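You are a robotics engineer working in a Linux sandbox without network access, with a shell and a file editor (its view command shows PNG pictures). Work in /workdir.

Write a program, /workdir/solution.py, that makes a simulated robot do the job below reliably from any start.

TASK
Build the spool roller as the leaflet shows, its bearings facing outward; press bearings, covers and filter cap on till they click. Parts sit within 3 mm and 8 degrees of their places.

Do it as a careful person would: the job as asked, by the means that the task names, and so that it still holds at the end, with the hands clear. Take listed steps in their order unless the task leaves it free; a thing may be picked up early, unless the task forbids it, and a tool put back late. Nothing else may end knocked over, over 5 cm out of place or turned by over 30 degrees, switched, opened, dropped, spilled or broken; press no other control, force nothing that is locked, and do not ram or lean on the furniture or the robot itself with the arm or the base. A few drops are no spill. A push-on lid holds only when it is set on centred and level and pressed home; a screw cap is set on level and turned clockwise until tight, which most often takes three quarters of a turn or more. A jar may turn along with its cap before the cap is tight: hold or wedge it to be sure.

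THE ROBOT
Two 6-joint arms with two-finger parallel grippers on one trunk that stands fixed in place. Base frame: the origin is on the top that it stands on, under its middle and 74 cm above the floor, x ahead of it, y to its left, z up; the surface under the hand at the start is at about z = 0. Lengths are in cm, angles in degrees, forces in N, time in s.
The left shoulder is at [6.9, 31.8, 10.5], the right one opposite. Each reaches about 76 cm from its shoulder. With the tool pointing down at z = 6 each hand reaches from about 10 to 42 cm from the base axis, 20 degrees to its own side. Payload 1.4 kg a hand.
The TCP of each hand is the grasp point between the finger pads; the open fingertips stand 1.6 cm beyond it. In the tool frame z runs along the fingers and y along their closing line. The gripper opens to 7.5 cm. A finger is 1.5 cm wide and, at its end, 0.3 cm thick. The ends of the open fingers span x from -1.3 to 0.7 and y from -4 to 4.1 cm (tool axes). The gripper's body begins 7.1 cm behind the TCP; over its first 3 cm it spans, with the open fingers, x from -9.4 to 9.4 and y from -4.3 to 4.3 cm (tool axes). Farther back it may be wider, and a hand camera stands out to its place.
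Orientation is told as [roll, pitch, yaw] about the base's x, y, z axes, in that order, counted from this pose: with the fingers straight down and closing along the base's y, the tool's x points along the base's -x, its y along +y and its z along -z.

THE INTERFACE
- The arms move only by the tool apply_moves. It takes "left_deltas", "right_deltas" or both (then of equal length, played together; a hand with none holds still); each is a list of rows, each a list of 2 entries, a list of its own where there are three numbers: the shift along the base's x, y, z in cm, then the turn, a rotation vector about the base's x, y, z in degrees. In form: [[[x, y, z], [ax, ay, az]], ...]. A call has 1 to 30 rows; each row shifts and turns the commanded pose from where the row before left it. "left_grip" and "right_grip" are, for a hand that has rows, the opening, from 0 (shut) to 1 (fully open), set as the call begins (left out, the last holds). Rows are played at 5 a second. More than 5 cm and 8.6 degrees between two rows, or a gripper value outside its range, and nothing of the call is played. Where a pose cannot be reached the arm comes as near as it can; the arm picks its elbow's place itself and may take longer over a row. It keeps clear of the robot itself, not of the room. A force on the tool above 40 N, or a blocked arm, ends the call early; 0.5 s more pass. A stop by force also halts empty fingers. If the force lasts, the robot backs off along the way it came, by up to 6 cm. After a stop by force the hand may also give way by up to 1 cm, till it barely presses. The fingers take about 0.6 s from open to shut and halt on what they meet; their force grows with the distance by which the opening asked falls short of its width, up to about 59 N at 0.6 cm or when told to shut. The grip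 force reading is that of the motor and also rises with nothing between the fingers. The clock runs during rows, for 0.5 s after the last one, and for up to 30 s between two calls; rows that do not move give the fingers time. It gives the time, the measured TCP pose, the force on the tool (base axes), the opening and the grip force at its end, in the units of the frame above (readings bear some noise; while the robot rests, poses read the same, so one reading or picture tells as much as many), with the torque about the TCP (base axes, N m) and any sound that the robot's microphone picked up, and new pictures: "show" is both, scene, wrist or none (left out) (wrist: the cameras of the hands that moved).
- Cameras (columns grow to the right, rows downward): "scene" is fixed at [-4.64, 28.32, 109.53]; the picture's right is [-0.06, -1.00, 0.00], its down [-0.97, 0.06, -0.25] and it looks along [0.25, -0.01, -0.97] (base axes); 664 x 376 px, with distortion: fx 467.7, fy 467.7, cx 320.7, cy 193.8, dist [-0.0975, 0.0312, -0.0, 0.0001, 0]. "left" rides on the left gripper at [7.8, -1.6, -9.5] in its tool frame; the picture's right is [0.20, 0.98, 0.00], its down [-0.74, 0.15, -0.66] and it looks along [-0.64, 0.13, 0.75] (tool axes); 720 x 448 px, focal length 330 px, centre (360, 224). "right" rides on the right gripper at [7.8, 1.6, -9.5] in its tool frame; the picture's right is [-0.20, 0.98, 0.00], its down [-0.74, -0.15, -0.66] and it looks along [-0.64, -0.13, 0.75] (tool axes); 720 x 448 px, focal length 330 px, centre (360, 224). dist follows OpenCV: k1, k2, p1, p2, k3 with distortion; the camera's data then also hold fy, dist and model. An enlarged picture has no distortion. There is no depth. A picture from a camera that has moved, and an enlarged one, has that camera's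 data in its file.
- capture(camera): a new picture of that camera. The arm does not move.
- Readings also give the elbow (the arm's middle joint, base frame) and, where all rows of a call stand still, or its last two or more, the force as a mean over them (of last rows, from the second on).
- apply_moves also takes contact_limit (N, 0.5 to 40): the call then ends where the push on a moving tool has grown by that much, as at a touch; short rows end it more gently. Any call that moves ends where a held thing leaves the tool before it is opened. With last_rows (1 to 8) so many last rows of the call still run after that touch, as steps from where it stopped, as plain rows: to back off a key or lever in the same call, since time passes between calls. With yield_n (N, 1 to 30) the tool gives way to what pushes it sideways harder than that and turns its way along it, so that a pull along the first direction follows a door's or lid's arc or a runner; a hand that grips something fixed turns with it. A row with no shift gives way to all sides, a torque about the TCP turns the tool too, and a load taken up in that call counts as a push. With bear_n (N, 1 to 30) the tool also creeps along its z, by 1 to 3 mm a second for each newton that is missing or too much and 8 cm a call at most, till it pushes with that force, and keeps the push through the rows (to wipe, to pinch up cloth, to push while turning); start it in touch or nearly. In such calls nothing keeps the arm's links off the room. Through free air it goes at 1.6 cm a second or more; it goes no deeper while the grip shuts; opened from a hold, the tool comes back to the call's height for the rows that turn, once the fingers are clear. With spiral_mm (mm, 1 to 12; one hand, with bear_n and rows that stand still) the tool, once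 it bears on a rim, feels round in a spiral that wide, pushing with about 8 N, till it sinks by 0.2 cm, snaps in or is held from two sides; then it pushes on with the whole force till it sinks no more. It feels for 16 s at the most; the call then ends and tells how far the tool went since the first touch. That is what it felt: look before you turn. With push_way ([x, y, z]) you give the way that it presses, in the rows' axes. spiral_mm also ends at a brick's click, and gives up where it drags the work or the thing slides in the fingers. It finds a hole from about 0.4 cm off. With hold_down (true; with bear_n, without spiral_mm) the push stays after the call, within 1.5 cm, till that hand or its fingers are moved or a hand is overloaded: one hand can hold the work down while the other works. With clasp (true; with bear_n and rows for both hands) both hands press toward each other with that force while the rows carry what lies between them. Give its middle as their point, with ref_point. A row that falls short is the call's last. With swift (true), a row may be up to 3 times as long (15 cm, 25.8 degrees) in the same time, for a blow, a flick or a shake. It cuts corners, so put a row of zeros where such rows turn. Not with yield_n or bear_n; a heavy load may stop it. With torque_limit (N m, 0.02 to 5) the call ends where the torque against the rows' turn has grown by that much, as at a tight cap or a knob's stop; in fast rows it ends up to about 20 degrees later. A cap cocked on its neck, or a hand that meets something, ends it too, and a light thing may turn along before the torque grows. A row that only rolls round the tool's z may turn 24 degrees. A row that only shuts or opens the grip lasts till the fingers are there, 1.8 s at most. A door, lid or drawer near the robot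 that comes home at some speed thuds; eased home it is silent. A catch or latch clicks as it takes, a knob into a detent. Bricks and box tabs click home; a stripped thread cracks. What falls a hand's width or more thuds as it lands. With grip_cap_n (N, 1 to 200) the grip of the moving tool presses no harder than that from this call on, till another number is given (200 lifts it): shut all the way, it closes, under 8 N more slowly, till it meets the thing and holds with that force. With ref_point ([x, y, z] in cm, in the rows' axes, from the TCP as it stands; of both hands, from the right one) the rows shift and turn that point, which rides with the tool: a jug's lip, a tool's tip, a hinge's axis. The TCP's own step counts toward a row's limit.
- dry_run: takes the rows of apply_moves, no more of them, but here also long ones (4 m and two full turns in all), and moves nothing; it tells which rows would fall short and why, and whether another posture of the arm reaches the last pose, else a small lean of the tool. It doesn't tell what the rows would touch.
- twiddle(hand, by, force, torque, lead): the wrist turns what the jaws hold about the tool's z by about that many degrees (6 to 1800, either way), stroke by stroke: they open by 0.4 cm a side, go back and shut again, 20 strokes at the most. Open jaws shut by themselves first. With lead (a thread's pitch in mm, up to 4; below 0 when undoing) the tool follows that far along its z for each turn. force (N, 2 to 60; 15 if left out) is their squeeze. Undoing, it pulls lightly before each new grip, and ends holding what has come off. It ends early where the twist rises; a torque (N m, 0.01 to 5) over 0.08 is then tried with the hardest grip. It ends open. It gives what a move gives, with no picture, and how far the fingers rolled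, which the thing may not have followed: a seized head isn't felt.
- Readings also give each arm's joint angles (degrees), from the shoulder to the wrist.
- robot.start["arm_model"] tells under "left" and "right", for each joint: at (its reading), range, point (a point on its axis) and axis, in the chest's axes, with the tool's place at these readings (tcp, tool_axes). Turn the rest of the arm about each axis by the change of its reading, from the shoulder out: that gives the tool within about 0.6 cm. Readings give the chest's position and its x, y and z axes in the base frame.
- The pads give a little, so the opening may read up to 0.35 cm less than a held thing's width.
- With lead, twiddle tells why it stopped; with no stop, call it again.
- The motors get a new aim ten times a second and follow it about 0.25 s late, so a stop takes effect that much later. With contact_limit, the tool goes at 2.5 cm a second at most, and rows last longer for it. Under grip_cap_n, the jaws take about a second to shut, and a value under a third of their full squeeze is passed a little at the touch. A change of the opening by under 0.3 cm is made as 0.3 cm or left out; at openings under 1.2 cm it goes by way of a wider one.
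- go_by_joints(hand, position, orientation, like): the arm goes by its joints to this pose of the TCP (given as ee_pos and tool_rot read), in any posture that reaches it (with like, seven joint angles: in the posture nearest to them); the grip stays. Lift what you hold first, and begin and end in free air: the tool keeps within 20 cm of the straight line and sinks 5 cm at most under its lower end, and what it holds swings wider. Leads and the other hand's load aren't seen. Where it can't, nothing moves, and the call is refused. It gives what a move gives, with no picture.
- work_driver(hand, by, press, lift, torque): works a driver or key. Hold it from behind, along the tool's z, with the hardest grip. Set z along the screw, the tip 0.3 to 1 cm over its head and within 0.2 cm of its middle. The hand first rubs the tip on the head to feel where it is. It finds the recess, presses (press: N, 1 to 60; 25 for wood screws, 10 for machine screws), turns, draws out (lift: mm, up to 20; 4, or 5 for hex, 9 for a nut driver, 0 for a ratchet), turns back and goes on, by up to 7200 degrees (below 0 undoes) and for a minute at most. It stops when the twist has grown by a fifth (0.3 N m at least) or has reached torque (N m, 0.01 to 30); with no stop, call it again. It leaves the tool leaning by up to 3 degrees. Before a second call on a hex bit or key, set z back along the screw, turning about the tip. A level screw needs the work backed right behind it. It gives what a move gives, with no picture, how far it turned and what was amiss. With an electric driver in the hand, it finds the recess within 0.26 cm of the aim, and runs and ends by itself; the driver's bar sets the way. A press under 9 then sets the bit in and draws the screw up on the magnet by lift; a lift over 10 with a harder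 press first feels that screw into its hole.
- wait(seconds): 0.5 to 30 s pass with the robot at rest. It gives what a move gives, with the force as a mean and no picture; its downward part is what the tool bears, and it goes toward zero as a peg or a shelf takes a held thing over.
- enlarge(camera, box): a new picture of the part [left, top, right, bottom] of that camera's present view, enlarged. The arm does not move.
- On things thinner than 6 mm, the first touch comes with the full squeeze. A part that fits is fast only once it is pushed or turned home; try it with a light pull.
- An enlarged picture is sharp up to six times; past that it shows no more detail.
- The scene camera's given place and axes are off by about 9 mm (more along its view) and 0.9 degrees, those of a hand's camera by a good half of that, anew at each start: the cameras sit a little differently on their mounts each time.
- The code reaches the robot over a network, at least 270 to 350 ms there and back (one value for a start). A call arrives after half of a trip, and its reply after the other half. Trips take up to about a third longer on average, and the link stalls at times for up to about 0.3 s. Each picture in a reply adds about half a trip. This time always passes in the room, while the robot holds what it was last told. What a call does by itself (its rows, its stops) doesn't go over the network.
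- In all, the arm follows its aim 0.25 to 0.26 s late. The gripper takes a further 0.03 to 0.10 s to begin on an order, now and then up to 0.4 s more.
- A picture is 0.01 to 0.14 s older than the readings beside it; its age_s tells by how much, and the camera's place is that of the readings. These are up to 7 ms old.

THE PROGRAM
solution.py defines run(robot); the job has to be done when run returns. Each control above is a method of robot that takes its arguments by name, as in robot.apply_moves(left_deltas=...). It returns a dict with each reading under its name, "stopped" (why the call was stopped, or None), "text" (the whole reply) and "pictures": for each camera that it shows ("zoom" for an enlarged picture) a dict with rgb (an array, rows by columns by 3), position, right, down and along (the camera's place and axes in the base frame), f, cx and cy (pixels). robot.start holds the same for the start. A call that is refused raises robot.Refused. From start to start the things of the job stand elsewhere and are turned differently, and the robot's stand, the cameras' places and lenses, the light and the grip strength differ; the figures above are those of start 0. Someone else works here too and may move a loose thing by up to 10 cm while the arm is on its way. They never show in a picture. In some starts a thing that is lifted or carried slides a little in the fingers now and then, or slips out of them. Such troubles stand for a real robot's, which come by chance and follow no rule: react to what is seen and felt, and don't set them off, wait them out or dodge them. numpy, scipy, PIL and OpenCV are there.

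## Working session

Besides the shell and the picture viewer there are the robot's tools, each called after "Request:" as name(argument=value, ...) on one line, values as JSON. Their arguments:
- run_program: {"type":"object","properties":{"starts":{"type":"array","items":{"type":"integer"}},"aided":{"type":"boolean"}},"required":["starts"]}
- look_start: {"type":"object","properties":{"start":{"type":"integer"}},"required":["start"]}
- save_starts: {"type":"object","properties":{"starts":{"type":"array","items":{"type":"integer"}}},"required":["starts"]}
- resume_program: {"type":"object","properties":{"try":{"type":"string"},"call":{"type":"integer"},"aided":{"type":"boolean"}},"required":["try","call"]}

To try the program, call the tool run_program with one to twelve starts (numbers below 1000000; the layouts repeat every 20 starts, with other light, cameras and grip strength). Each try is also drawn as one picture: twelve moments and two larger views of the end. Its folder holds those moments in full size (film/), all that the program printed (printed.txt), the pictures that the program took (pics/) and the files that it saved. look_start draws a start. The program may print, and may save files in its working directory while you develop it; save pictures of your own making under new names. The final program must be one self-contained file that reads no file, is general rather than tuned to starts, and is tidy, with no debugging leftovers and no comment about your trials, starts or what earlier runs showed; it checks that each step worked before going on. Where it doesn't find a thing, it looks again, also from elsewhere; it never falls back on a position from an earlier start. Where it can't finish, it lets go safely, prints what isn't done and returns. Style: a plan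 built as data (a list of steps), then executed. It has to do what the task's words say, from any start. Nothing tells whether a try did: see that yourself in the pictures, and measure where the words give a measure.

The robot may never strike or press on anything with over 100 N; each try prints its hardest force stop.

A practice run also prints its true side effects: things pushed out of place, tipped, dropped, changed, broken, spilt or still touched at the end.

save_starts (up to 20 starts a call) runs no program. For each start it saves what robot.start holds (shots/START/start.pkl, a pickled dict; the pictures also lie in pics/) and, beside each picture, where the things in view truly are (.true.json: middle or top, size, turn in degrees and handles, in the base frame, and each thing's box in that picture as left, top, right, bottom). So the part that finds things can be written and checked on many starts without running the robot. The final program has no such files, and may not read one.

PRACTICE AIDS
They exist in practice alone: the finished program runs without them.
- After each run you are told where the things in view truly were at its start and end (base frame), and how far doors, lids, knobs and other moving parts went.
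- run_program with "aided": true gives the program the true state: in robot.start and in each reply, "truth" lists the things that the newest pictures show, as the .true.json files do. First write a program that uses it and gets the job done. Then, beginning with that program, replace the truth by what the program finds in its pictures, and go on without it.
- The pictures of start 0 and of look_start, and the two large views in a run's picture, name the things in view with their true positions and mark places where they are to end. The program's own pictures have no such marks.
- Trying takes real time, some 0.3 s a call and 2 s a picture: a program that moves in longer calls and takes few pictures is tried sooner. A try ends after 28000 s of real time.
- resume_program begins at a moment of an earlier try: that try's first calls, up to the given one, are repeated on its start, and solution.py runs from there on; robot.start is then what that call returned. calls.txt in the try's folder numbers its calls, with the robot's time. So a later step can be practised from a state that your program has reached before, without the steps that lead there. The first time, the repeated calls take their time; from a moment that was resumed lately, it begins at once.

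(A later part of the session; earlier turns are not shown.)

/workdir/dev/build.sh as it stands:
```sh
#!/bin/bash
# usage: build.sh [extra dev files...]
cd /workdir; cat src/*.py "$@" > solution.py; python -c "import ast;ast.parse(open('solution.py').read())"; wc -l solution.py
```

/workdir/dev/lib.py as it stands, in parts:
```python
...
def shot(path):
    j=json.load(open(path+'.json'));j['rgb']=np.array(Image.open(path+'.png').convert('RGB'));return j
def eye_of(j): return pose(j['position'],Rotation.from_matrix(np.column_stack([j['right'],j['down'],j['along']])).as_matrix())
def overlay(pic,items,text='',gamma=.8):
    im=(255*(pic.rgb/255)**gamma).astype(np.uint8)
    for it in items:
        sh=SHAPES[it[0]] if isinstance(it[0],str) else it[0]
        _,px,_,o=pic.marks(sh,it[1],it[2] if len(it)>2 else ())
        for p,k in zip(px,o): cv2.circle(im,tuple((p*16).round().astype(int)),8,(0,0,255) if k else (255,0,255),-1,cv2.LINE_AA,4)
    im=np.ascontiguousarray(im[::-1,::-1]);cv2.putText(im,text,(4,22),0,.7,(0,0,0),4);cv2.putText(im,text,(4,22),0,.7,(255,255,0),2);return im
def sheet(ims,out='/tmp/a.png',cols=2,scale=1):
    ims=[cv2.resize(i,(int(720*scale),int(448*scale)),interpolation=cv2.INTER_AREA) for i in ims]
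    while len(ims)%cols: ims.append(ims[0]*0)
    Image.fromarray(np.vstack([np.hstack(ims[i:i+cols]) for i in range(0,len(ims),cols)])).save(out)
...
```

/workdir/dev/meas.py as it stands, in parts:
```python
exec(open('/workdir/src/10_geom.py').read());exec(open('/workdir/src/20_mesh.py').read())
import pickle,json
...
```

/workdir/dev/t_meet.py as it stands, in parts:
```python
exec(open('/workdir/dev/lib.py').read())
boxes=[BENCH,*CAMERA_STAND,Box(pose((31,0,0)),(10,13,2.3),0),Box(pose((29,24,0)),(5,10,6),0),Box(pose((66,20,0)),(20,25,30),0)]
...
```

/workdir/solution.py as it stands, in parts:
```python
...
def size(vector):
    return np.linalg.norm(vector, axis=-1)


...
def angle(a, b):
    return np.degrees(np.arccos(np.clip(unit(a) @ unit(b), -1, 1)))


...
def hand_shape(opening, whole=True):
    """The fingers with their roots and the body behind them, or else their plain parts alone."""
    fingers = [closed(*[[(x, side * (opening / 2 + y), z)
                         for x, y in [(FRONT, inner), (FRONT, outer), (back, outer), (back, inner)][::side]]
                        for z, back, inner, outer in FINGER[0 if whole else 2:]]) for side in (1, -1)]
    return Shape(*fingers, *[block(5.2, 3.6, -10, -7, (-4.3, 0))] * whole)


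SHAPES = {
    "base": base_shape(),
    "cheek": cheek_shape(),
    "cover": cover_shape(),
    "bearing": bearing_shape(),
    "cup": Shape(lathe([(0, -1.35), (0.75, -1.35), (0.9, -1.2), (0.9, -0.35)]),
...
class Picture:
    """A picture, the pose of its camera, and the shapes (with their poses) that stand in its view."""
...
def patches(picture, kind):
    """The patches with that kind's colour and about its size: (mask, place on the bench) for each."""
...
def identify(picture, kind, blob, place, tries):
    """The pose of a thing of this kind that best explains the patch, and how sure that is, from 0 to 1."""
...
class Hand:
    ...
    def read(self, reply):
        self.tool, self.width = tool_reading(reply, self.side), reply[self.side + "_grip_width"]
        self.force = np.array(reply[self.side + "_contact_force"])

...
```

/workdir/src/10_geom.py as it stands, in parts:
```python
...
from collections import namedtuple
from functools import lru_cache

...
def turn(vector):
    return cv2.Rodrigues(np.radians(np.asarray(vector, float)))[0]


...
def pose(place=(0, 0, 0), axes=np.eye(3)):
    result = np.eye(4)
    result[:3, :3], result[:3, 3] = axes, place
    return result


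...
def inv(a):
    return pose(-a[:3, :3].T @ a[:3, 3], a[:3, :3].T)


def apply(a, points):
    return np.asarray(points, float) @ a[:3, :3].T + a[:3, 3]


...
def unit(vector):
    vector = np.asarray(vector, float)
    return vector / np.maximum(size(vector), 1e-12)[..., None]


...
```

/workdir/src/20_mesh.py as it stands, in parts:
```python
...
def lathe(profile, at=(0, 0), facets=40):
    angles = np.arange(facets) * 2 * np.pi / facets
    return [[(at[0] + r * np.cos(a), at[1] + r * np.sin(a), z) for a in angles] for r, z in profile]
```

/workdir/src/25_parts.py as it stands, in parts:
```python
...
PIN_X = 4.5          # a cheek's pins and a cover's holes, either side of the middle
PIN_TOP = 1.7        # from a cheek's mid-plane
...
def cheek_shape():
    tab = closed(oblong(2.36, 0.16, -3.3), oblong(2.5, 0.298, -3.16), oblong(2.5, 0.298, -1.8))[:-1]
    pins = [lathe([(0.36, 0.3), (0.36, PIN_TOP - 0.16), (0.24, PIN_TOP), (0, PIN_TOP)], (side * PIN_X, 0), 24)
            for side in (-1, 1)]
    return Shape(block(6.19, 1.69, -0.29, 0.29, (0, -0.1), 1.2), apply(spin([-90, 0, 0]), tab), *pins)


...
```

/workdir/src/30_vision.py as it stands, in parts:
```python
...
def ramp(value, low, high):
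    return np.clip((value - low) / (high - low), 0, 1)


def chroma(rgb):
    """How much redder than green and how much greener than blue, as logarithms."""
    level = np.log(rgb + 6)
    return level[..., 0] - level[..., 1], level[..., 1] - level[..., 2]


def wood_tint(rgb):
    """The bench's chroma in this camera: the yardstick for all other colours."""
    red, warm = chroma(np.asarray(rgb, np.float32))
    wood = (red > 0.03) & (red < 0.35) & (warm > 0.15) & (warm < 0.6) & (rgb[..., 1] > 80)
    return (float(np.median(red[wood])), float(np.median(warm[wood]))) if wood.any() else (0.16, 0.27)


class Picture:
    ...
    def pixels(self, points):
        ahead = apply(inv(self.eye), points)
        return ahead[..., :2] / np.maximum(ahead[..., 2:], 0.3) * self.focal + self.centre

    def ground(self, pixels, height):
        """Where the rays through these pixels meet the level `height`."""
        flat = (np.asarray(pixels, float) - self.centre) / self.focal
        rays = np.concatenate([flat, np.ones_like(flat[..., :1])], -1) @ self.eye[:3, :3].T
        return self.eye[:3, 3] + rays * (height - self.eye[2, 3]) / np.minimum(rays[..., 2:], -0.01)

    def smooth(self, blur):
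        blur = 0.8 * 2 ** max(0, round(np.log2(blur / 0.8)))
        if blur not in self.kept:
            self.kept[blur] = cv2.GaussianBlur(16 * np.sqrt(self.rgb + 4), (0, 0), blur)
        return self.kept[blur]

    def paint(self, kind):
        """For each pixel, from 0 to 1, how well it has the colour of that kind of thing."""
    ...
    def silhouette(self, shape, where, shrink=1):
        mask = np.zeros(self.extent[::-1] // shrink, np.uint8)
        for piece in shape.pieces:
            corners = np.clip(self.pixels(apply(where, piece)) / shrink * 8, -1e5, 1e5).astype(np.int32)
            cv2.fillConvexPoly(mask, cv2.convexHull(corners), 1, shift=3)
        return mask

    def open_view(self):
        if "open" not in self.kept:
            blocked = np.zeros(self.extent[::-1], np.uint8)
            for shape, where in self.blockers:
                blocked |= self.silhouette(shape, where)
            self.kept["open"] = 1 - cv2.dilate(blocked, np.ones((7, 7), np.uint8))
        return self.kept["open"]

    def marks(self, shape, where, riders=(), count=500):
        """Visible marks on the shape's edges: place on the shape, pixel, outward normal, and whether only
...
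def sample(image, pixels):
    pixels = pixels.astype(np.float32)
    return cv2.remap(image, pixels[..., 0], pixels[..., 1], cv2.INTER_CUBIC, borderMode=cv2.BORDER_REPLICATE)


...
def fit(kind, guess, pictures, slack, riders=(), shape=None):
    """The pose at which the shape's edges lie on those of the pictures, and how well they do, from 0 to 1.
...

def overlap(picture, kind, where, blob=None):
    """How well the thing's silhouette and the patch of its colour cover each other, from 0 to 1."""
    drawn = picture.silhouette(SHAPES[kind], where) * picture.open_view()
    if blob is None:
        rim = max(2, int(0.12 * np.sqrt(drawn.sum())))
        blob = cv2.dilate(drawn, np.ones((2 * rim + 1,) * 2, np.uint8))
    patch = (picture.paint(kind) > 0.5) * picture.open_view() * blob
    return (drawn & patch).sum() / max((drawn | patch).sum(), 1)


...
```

```bash
cd /workdir
cat >> dev/lib.py <<'E'
def load(run):
    L=pickle.load(open(glob.glob(f'/workdir/runs/{run}*/log.pkl')[0] if '_' not in run else f'/workdir/runs/{run}/log.pkl','rb'));out=[]
    for e in L:
        e['rgb']=cv2.imdecode(e['png'],1)
        p=Picture(e,e['eye'],e['tint'],[(hand_shape(round(e['width'],1)),e['tool'])]);p.e=e;out.append(p)
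    return out
def truth(s):
    T={}
    for f in glob.glob(f'/workdir/shots/{s%20}/pics/*.true.json'):
        for t in json.load(open(f))['things']: T[(t['name'],tuple(np.round(t['centre'])))]=t
    return list(T.values())
E
cat > dev/t_surv.py <<'E'
exec(open('/workdir/dev/lib.py').read())
s=int(sys.argv[1]);P=[p for p in load(f'007_start{s}') if p.focal<340];ims=[]
T=truth(s)
for n,p in enumerate(P):
    items=[];t0=time.time()
    for kind in SHAPES:
        for blob,place in patches(p,kind):
            if place[0]>48 or place[0]<8: continue
            w,sure=identify(p,kind,blob,place,2)
            c=[np.array(t['centre']) for t in T if t['name'].endswith(kind)]
            d=min([w[:3,3]-x for x in c],key=size) if c else None
            if sure>0.3 or size(d)<4: print(n,kind,place[:2].round(0),'sure %.2f'%sure,d.round(1),'tilt %.0f'%angle(w[:3,2],Z))
            if sure>0.3: items.append((kind,w))
    ims.append(overlay(p,items,'%d %.1fs'%(n,time.time()-t0)))
sheet(ims,cols=2,scale=.9)
E
python dev/t_surv.py 9
```

```text
0 cover [38. -4.] sure 0.92 [0.5 1.3 0.4] tilt 4
0 cover [40. 10.] sure 0.90 [ 1.1  2.3 -0.1] tilt 173
0 bearing [25.  5.] sure 0.90 [ 0.5  1.8 -0.4] tilt 2
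0 bearing [25. -1.] sure 0.61 [ 0.7  1.3 -0.4] tilt 71
0 bearing [25. -7.] sure 0.62 [ 0.9  1.6 -0.1] tilt 86
0 cup [ 24. -45.] sure 0.57 [  -6.1 -111.3    0.6] tilt 79
1 base [28. 22.] sure 0.83 [-0.4  2.  -1. ] tilt 2
1 cover [40. 10.] sure 0.89 [ 1.2  2.4 -0.1] tilt 174
1 bearing [25. 11.] sure 0.76 [ 0.2  2.1 -0.3] tilt 56
1 bearing [25.  5.] sure 0.06 [-0.7  1.6 -0.3] tilt 63
1 bearing [25. -1.] sure 0.76 [ 0.6  1.5 -0.3] tilt 96
1 bearing [25. -7.] sure 0.84 [ 0.4  1.7 -0.3] tilt 59
2 base [28. 28.] sure 0.84 [-0.4  2.3 -1. ] tilt 3
2 cover [38. -5.] sure 0.93 [0.3 2.  0.2] tilt 178
2 bearing [25. -7.] sure 0.82 [ 0.7  1.6 -0.5] tilt 102
2 bearing [25. -1.] sure 0.80 [0.5 1.8 0. ] tilt 124
2 bearing [24.  6.] sure 0.91 [ 0.9  2.8 -0.2] tilt 59
2 bearing [25. 12.] sure 0.64 [ 0.4  2.  -0.4] tilt 117
3 bearing [25. -6.] sure 0.63 [ 0.   1.3 -0.6] tilt 95
3 bearing [25. -0.] sure 0.62 [ 0.8  1.3 -0.6] tilt 113
3 bearing [24.  6.] sure 0.52 [ 0.   2.3 -0.5] tilt 106
3 bearing [26.  6.] sure 0.52 [ 0.1  2.5 -0.6] tilt 106
3 bearing [24. 12.] sure 0.43 [0.  3.1 0.3] tilt 83
3 bearing [26. 12.] sure 0.41 [0.2 3.3 0.1] tilt 92
4 cheek [27. 49.] sure 0.82 [ 1.   1.8 -0.5] tilt 176
4 cheek [39. 51.] sure 0.88 [-0.2  1.3  0. ] tilt 11
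4 cup [26. 37.] sure 0.37 [ -4.5 -29.3   0.3] tilt 84
4 cup [30. 69.] sure 0.63 [0.3 2.3 0.5] tilt 58
4 plug [38. 41.] sure 0.83 [ 0.8  1.8 -0.2] tilt 4
4 cap [20. 49.] sure 0.51 [-0.2  1.8 -0.2] tilt 84
5 base [28. 29.] sure 0.91 [ 1.   1.  -2.3] tilt 2
5 cheek [27. 49.] sure 0.88 [ 1.3  1.1 -0.2] tilt 177
5 cup [31. 69.] sure 0.47 [0.8 2.5 0.3] tilt 87
5 plug [39. 40.] sure 0.85 [ 1.5  1.2 -0. ] tilt 3
5 cap [20. 49.] sure 0.58 [ 0.3  1.  -0.3] tilt 83
6 base [28. 24.] sure 0.90 [ 0.8 -0.3 -2. ] tilt 2
6 cheek [27. 47.] sure 0.86 [ 1.1 -0.2 -0.9] tilt 177
6 cheek [39. 50.] sure 0.83 [ 0.2 -0.4 -0.7] tilt 9
6 cover [41.  7.] sure 0.94 [ 2.6 -1.2 -0.2] tilt 169
6 cup [30. 65.] sure 0.00 [-0.5 -0.9  0.4] tilt 90
6 cap [20. 47.] sure 0.52 [ 0.3 -0.8  0.1] tilt 85
7 base [26. 24.] sure 0.86 [-0.3 -1.7 -2.5] tilt 4
7 cheek [25. 43.] sure 0.73 [-0.6 -2.2 -1.1] tilt 2
7 cheek [36. 46.] sure 0.74 [-2.3 -3.6 -1. ] tilt 166
7 cover [40. -9.] sure 0.93 [ 1.4 -2.4  0.7] tilt 175
7 cover [40.  4.] sure 0.92 [ 0.4 -1.7  0.5] tilt 9
7 bearing [19. 42.] sure 0.61 [-5.3 33.4 -0.4] tilt 94
7 bearing [26. -6.] sure 0.67 [ 1.4  2.1 -0.3] tilt 50
7 bearing [25.  0.] sure 0.48 [ 0.6 -2.4 -0.5] tilt 80
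7 bearing [25.  7.] sure 0.78 [ 0.5 -2.1  0.4] tilt 113
7 plug [35. 37.] sure 0.77 [-0.9 -1.6 -0.6] tilt 7
```

View /tmp/a.png

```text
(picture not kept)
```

```bash
cd /workdir; python - <<'E'
s=open('src/30_vision.py').read()
a=s.index('def overlap(')
s=s[:a]+'''def colour_match(picture, kind, where):
    """How well the thing's colour lies where it should, from 0 to 1."""
    if kind == "bearing":
        eye = unit(apply(inv(where), picture.eye[:3, 3]))
        seal = picture.pixels(apply(where, lathe([(0.76, 0.33 * np.sign(eye[2]))])))
        shown = sample(picture.open_view(), seal) * (abs(eye[2]) > 0.25)
        return ramp(((sample(picture.paint(kind), seal) * shown).sum() + 1) / (shown.sum() + 1), 0, 0.7)
    drawn = picture.silhouette(SHAPES[kind], where) * picture.open_view()
    patch = (picture.paint(kind) > 0.5) * picture.open_view() * grown(drawn, 2 + 0.1 * np.sqrt(drawn.sum()))
    return (drawn & patch).sum() / max((drawn | patch).sum(), 1)


def edges_explained(picture, kind, where):
    """What share of the edges within the thing's outline its shape accounts for."""
    shape, scale = SHAPES[kind], picture.focal / size(where[:3, 3] - picture.eye[:3, 3])
    drawn = np.zeros(picture.extent[::-1], np.uint8)
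    columns, rows = np.rint(picture.marks(shape, where, count=3000)[1]).astype(int).T
    drawn[rows, columns] = 1
    edges = picture.edges() * picture.open_view() * grown(picture.silhouette(shape, where), 1 + 0.1 * scale)
    return (edges * grown(drawn, 2 + 0.04 * scale)).sum() / max(edges.sum(), 1)


def locate(picture, kind, guess, slack):
    """The pose of a thing near a guess, and how sure that is, from 0 to 1."""
    where, match = fit(kind, guess, [picture], slack)
    return where, match * colour_match(picture, kind, where) * edges_explained(picture, kind, where)


def middle_of(mask):
    moments = cv2.moments(mask, True)
    return np.array([moments["m10"], moments["m01"]]) / max(moments["m00"], 1)


def patches(picture, kind):
    """The patches with that kind's colour and about its size: (mask, place on the bench) for each."""
    least, most = {"base": (30, 260), "cheek": (8, 110), "cover": (6, 80), "bearing": (0.5, 4), "plug": (1.5, 10),
                   "cup": (2.5, 16), "cap": (3, 16)}[kind]
    mask = (picture.paint(kind) > 0.4).astype(np.uint8) * picture.open_view()
    mask = cv2.morphologyEx(mask, cv2.MORPH_CLOSE if kind == "bearing" else cv2.MORPH_OPEN, np.ones((3, 3), np.uint8))
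    count, labels, stats, middles = cv2.connectedComponentsWithStats(mask)
    places = picture.ground(middles, 1.8)
    ahead = apply(inv(picture.eye), places)
    areas = stats[:, cv2.CC_STAT_AREA] * (ahead[:, 2] / picture.focal) ** 2 * ahead[:, 2] / size(ahead)
    return [((labels == k).astype(np.uint8), places[k]) for k in range(1, count)
            if least < areas[k] < most and size(ahead[k]) < 50]


# How a thing may lie: its tilt, and how readily that is believed.
RESTS = {"base": {0: 1}, "cheek": {0: 1, 180: 0.85}, "cover": {0: 1, 180: 0.85}, "bearing": {0: 1, 90: 0.7},
         "plug": {0: 1, 90: 1}, "cup": {0: 1, 60: 1, 90: 1, 180: 0.9}, "cap": {0: 1, 25: 1, 90: 0.85, 180: 1}}


def identify(picture, kind, patch, place, tries):
    """The pose of a thing of this kind that best explains the patch, and how sure that is, from 0 to 1."""
    clear, small = picture.open_view()[::2, ::2], patch[::2, ::2]
    slack = {"base": (0.7, 3), "cheek": (0.7, 8), "cover": (0.7, 10)}.get(kind, (0.7, 12))
    is_round = kind in ("bearing", "plug", "cup", "cap")
    results = []
    for tilt, belief in RESTS[kind].items():
        guesses = []
        yaws = range(0, 180 if kind in ("cover", "bearing", "plug") else 360, 30 if is_round else 12)
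        for yaw in [0] if is_round and tilt % 180 == 0 else yaws:
            where = pose(place * [1, 1, kind != "base"], turn(yaw * Z) @ turn(tilt * X))
            for _ in range(4):
                drawn = picture.silhouette(SHAPES[kind], where, 2) * clear
                if drawn.any():
                    where = pose(place - picture.ground(2 * middle_of(drawn), place[2])) @ where
            guesses.append(((drawn & small).sum() / max((drawn | small).sum(), 1), where))
        guesses.sort(key=lambda guess: -guess[0])
        for k in range(tries):
            where, sure = locate(picture, kind, guesses[k % len(guesses)][1], slack)
            results.append((where, sure * belief))
    return max(results, key=lambda result: result[1])


'''
s=s.replace('''            self.kept["open"] = 1 - cv2.dilate(blocked, np.ones((7, 7), np.uint8))
        return self.kept["open"]
''','''            self.kept["open"] = 1 - grown(blocked, 2 + self.focal / 200)
        return self.kept["open"]

    def edges(self):
        """The strength, from 0 to 1, of the picture's edges, one pixel wide."""
        if "edges" not in self.kept:
            image = self.smooth(self.focal / 800)
            dx, dy = (cv2.Sobel(image, cv2.CV_32F, k, 1 - k) for k in (1, 0))
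            contrast = np.hypot(dx, dy).max(2)
            least = max(10, 3 * np.median(contrast))
            thin = cv2.Canny(dx.astype(np.int16), dy.astype(np.int16), least, 1.5 * least, L2gradient=True) > 0
            self.kept["edges"] = thin * contrast / (contrast + 2 * least)
        return self.kept["edges"]

    def behind(self, blockers):
        """The same picture with more shapes standing in its view."""
        other = copy(self)
        other.blockers = self.blockers + list(blockers)
        other.kept = {key: value for key, value in self.kept.items() if key != "open"}
        return other
''')
s=s.replace('''def chroma(''','''def grown(mask, pixels):
    return cv2.dilate(mask, np.ones((2 * int(pixels) + 1,) * 2, np.uint8))


def chroma(''')
open('src/30_vision.py','w').write(s)
s=open('src/10_geom.py').read()
s=s.replace("from functools","from copy import copy\nfrom functools")
open('src/10_geom.py','w').write(s)
s=open('src/25_parts.py').read()
s=s.replace("lathe([(0.36, 0.3), (0.36, PIN_TOP - 0.16), (0.24, PIN_TOP), (0, PIN_TOP)], (side * PIN_X, 0), 24)\n            for side in (-1, 1)]","lathe([(0.56, 0.29), (0.55, 0.29), (0.55, 0.4), (0.36, 0.4), (0.36, PIN_TOP - 0.16), (0.24, PIN_TOP),\n                   (0, PIN_TOP)], (side * PIN_X, 0), 24) for side in (-1, 1)]")
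open('src/25_parts.py','w').write(s)
E
cat > dev/t_id.py <<'E'
exec(open('/workdir/dev/lib.py').read())
ims=[]
tint=wood_tint(shot('runs/004_start4/pics/000_left')['rgb'])
for n,kinds in [('023',['cheek']),('034',['cap','plug']),('035',['cap','plug']),('040',['cup']),('045',['cover']),('050',['bearing'])]:
    j=shot(f'runs/004_start4/pics/{n}_zoom');p=Picture(j,eye_of(j),tint);items=[]
    for k in kinds:
        for b,pl in patches(p,k):
            t=time.time();w,s=identify(p,k,b,pl,2);items.append((k,w))
            print(n,k,w[:3,3],'tilt %.0f sure %.2f col %.2f expl %.2f %.1fs'%(angle(w[:3,2],Z),s,colour_match(p,k,w),edges_explained(p,k,w),time.time()-t))
    p.rgb[p.edges()>0]=255
    ims.append(overlay(p,items))
sheet(ims)
E
python dev/t_id.py
```

```text
023 cheek [35.99 37.69  2.27] tilt 1 sure 0.70 col 0.98 expl 0.85 0.5s
034 cap [41.08 53.37  2.27] tilt 19 sure 0.76 col 0.92 expl 0.90 0.6s
034 plug [37.06 48.21  2.22] tilt 1 sure 0.86 col 0.99 expl 0.93 0.2s
040 cup [43.68 33.75  1.75] tilt 89 sure 0.64 col 0.86 expl 0.84 0.8s
045 cover [41.55  2.08  1.09] tilt 19 sure 0.67 col 0.99 expl 0.70 0.4s
050 bearing [23.31 -0.61  2.48] tilt 1 sure 0.80 col 1.00 expl 0.96 0.4s
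```

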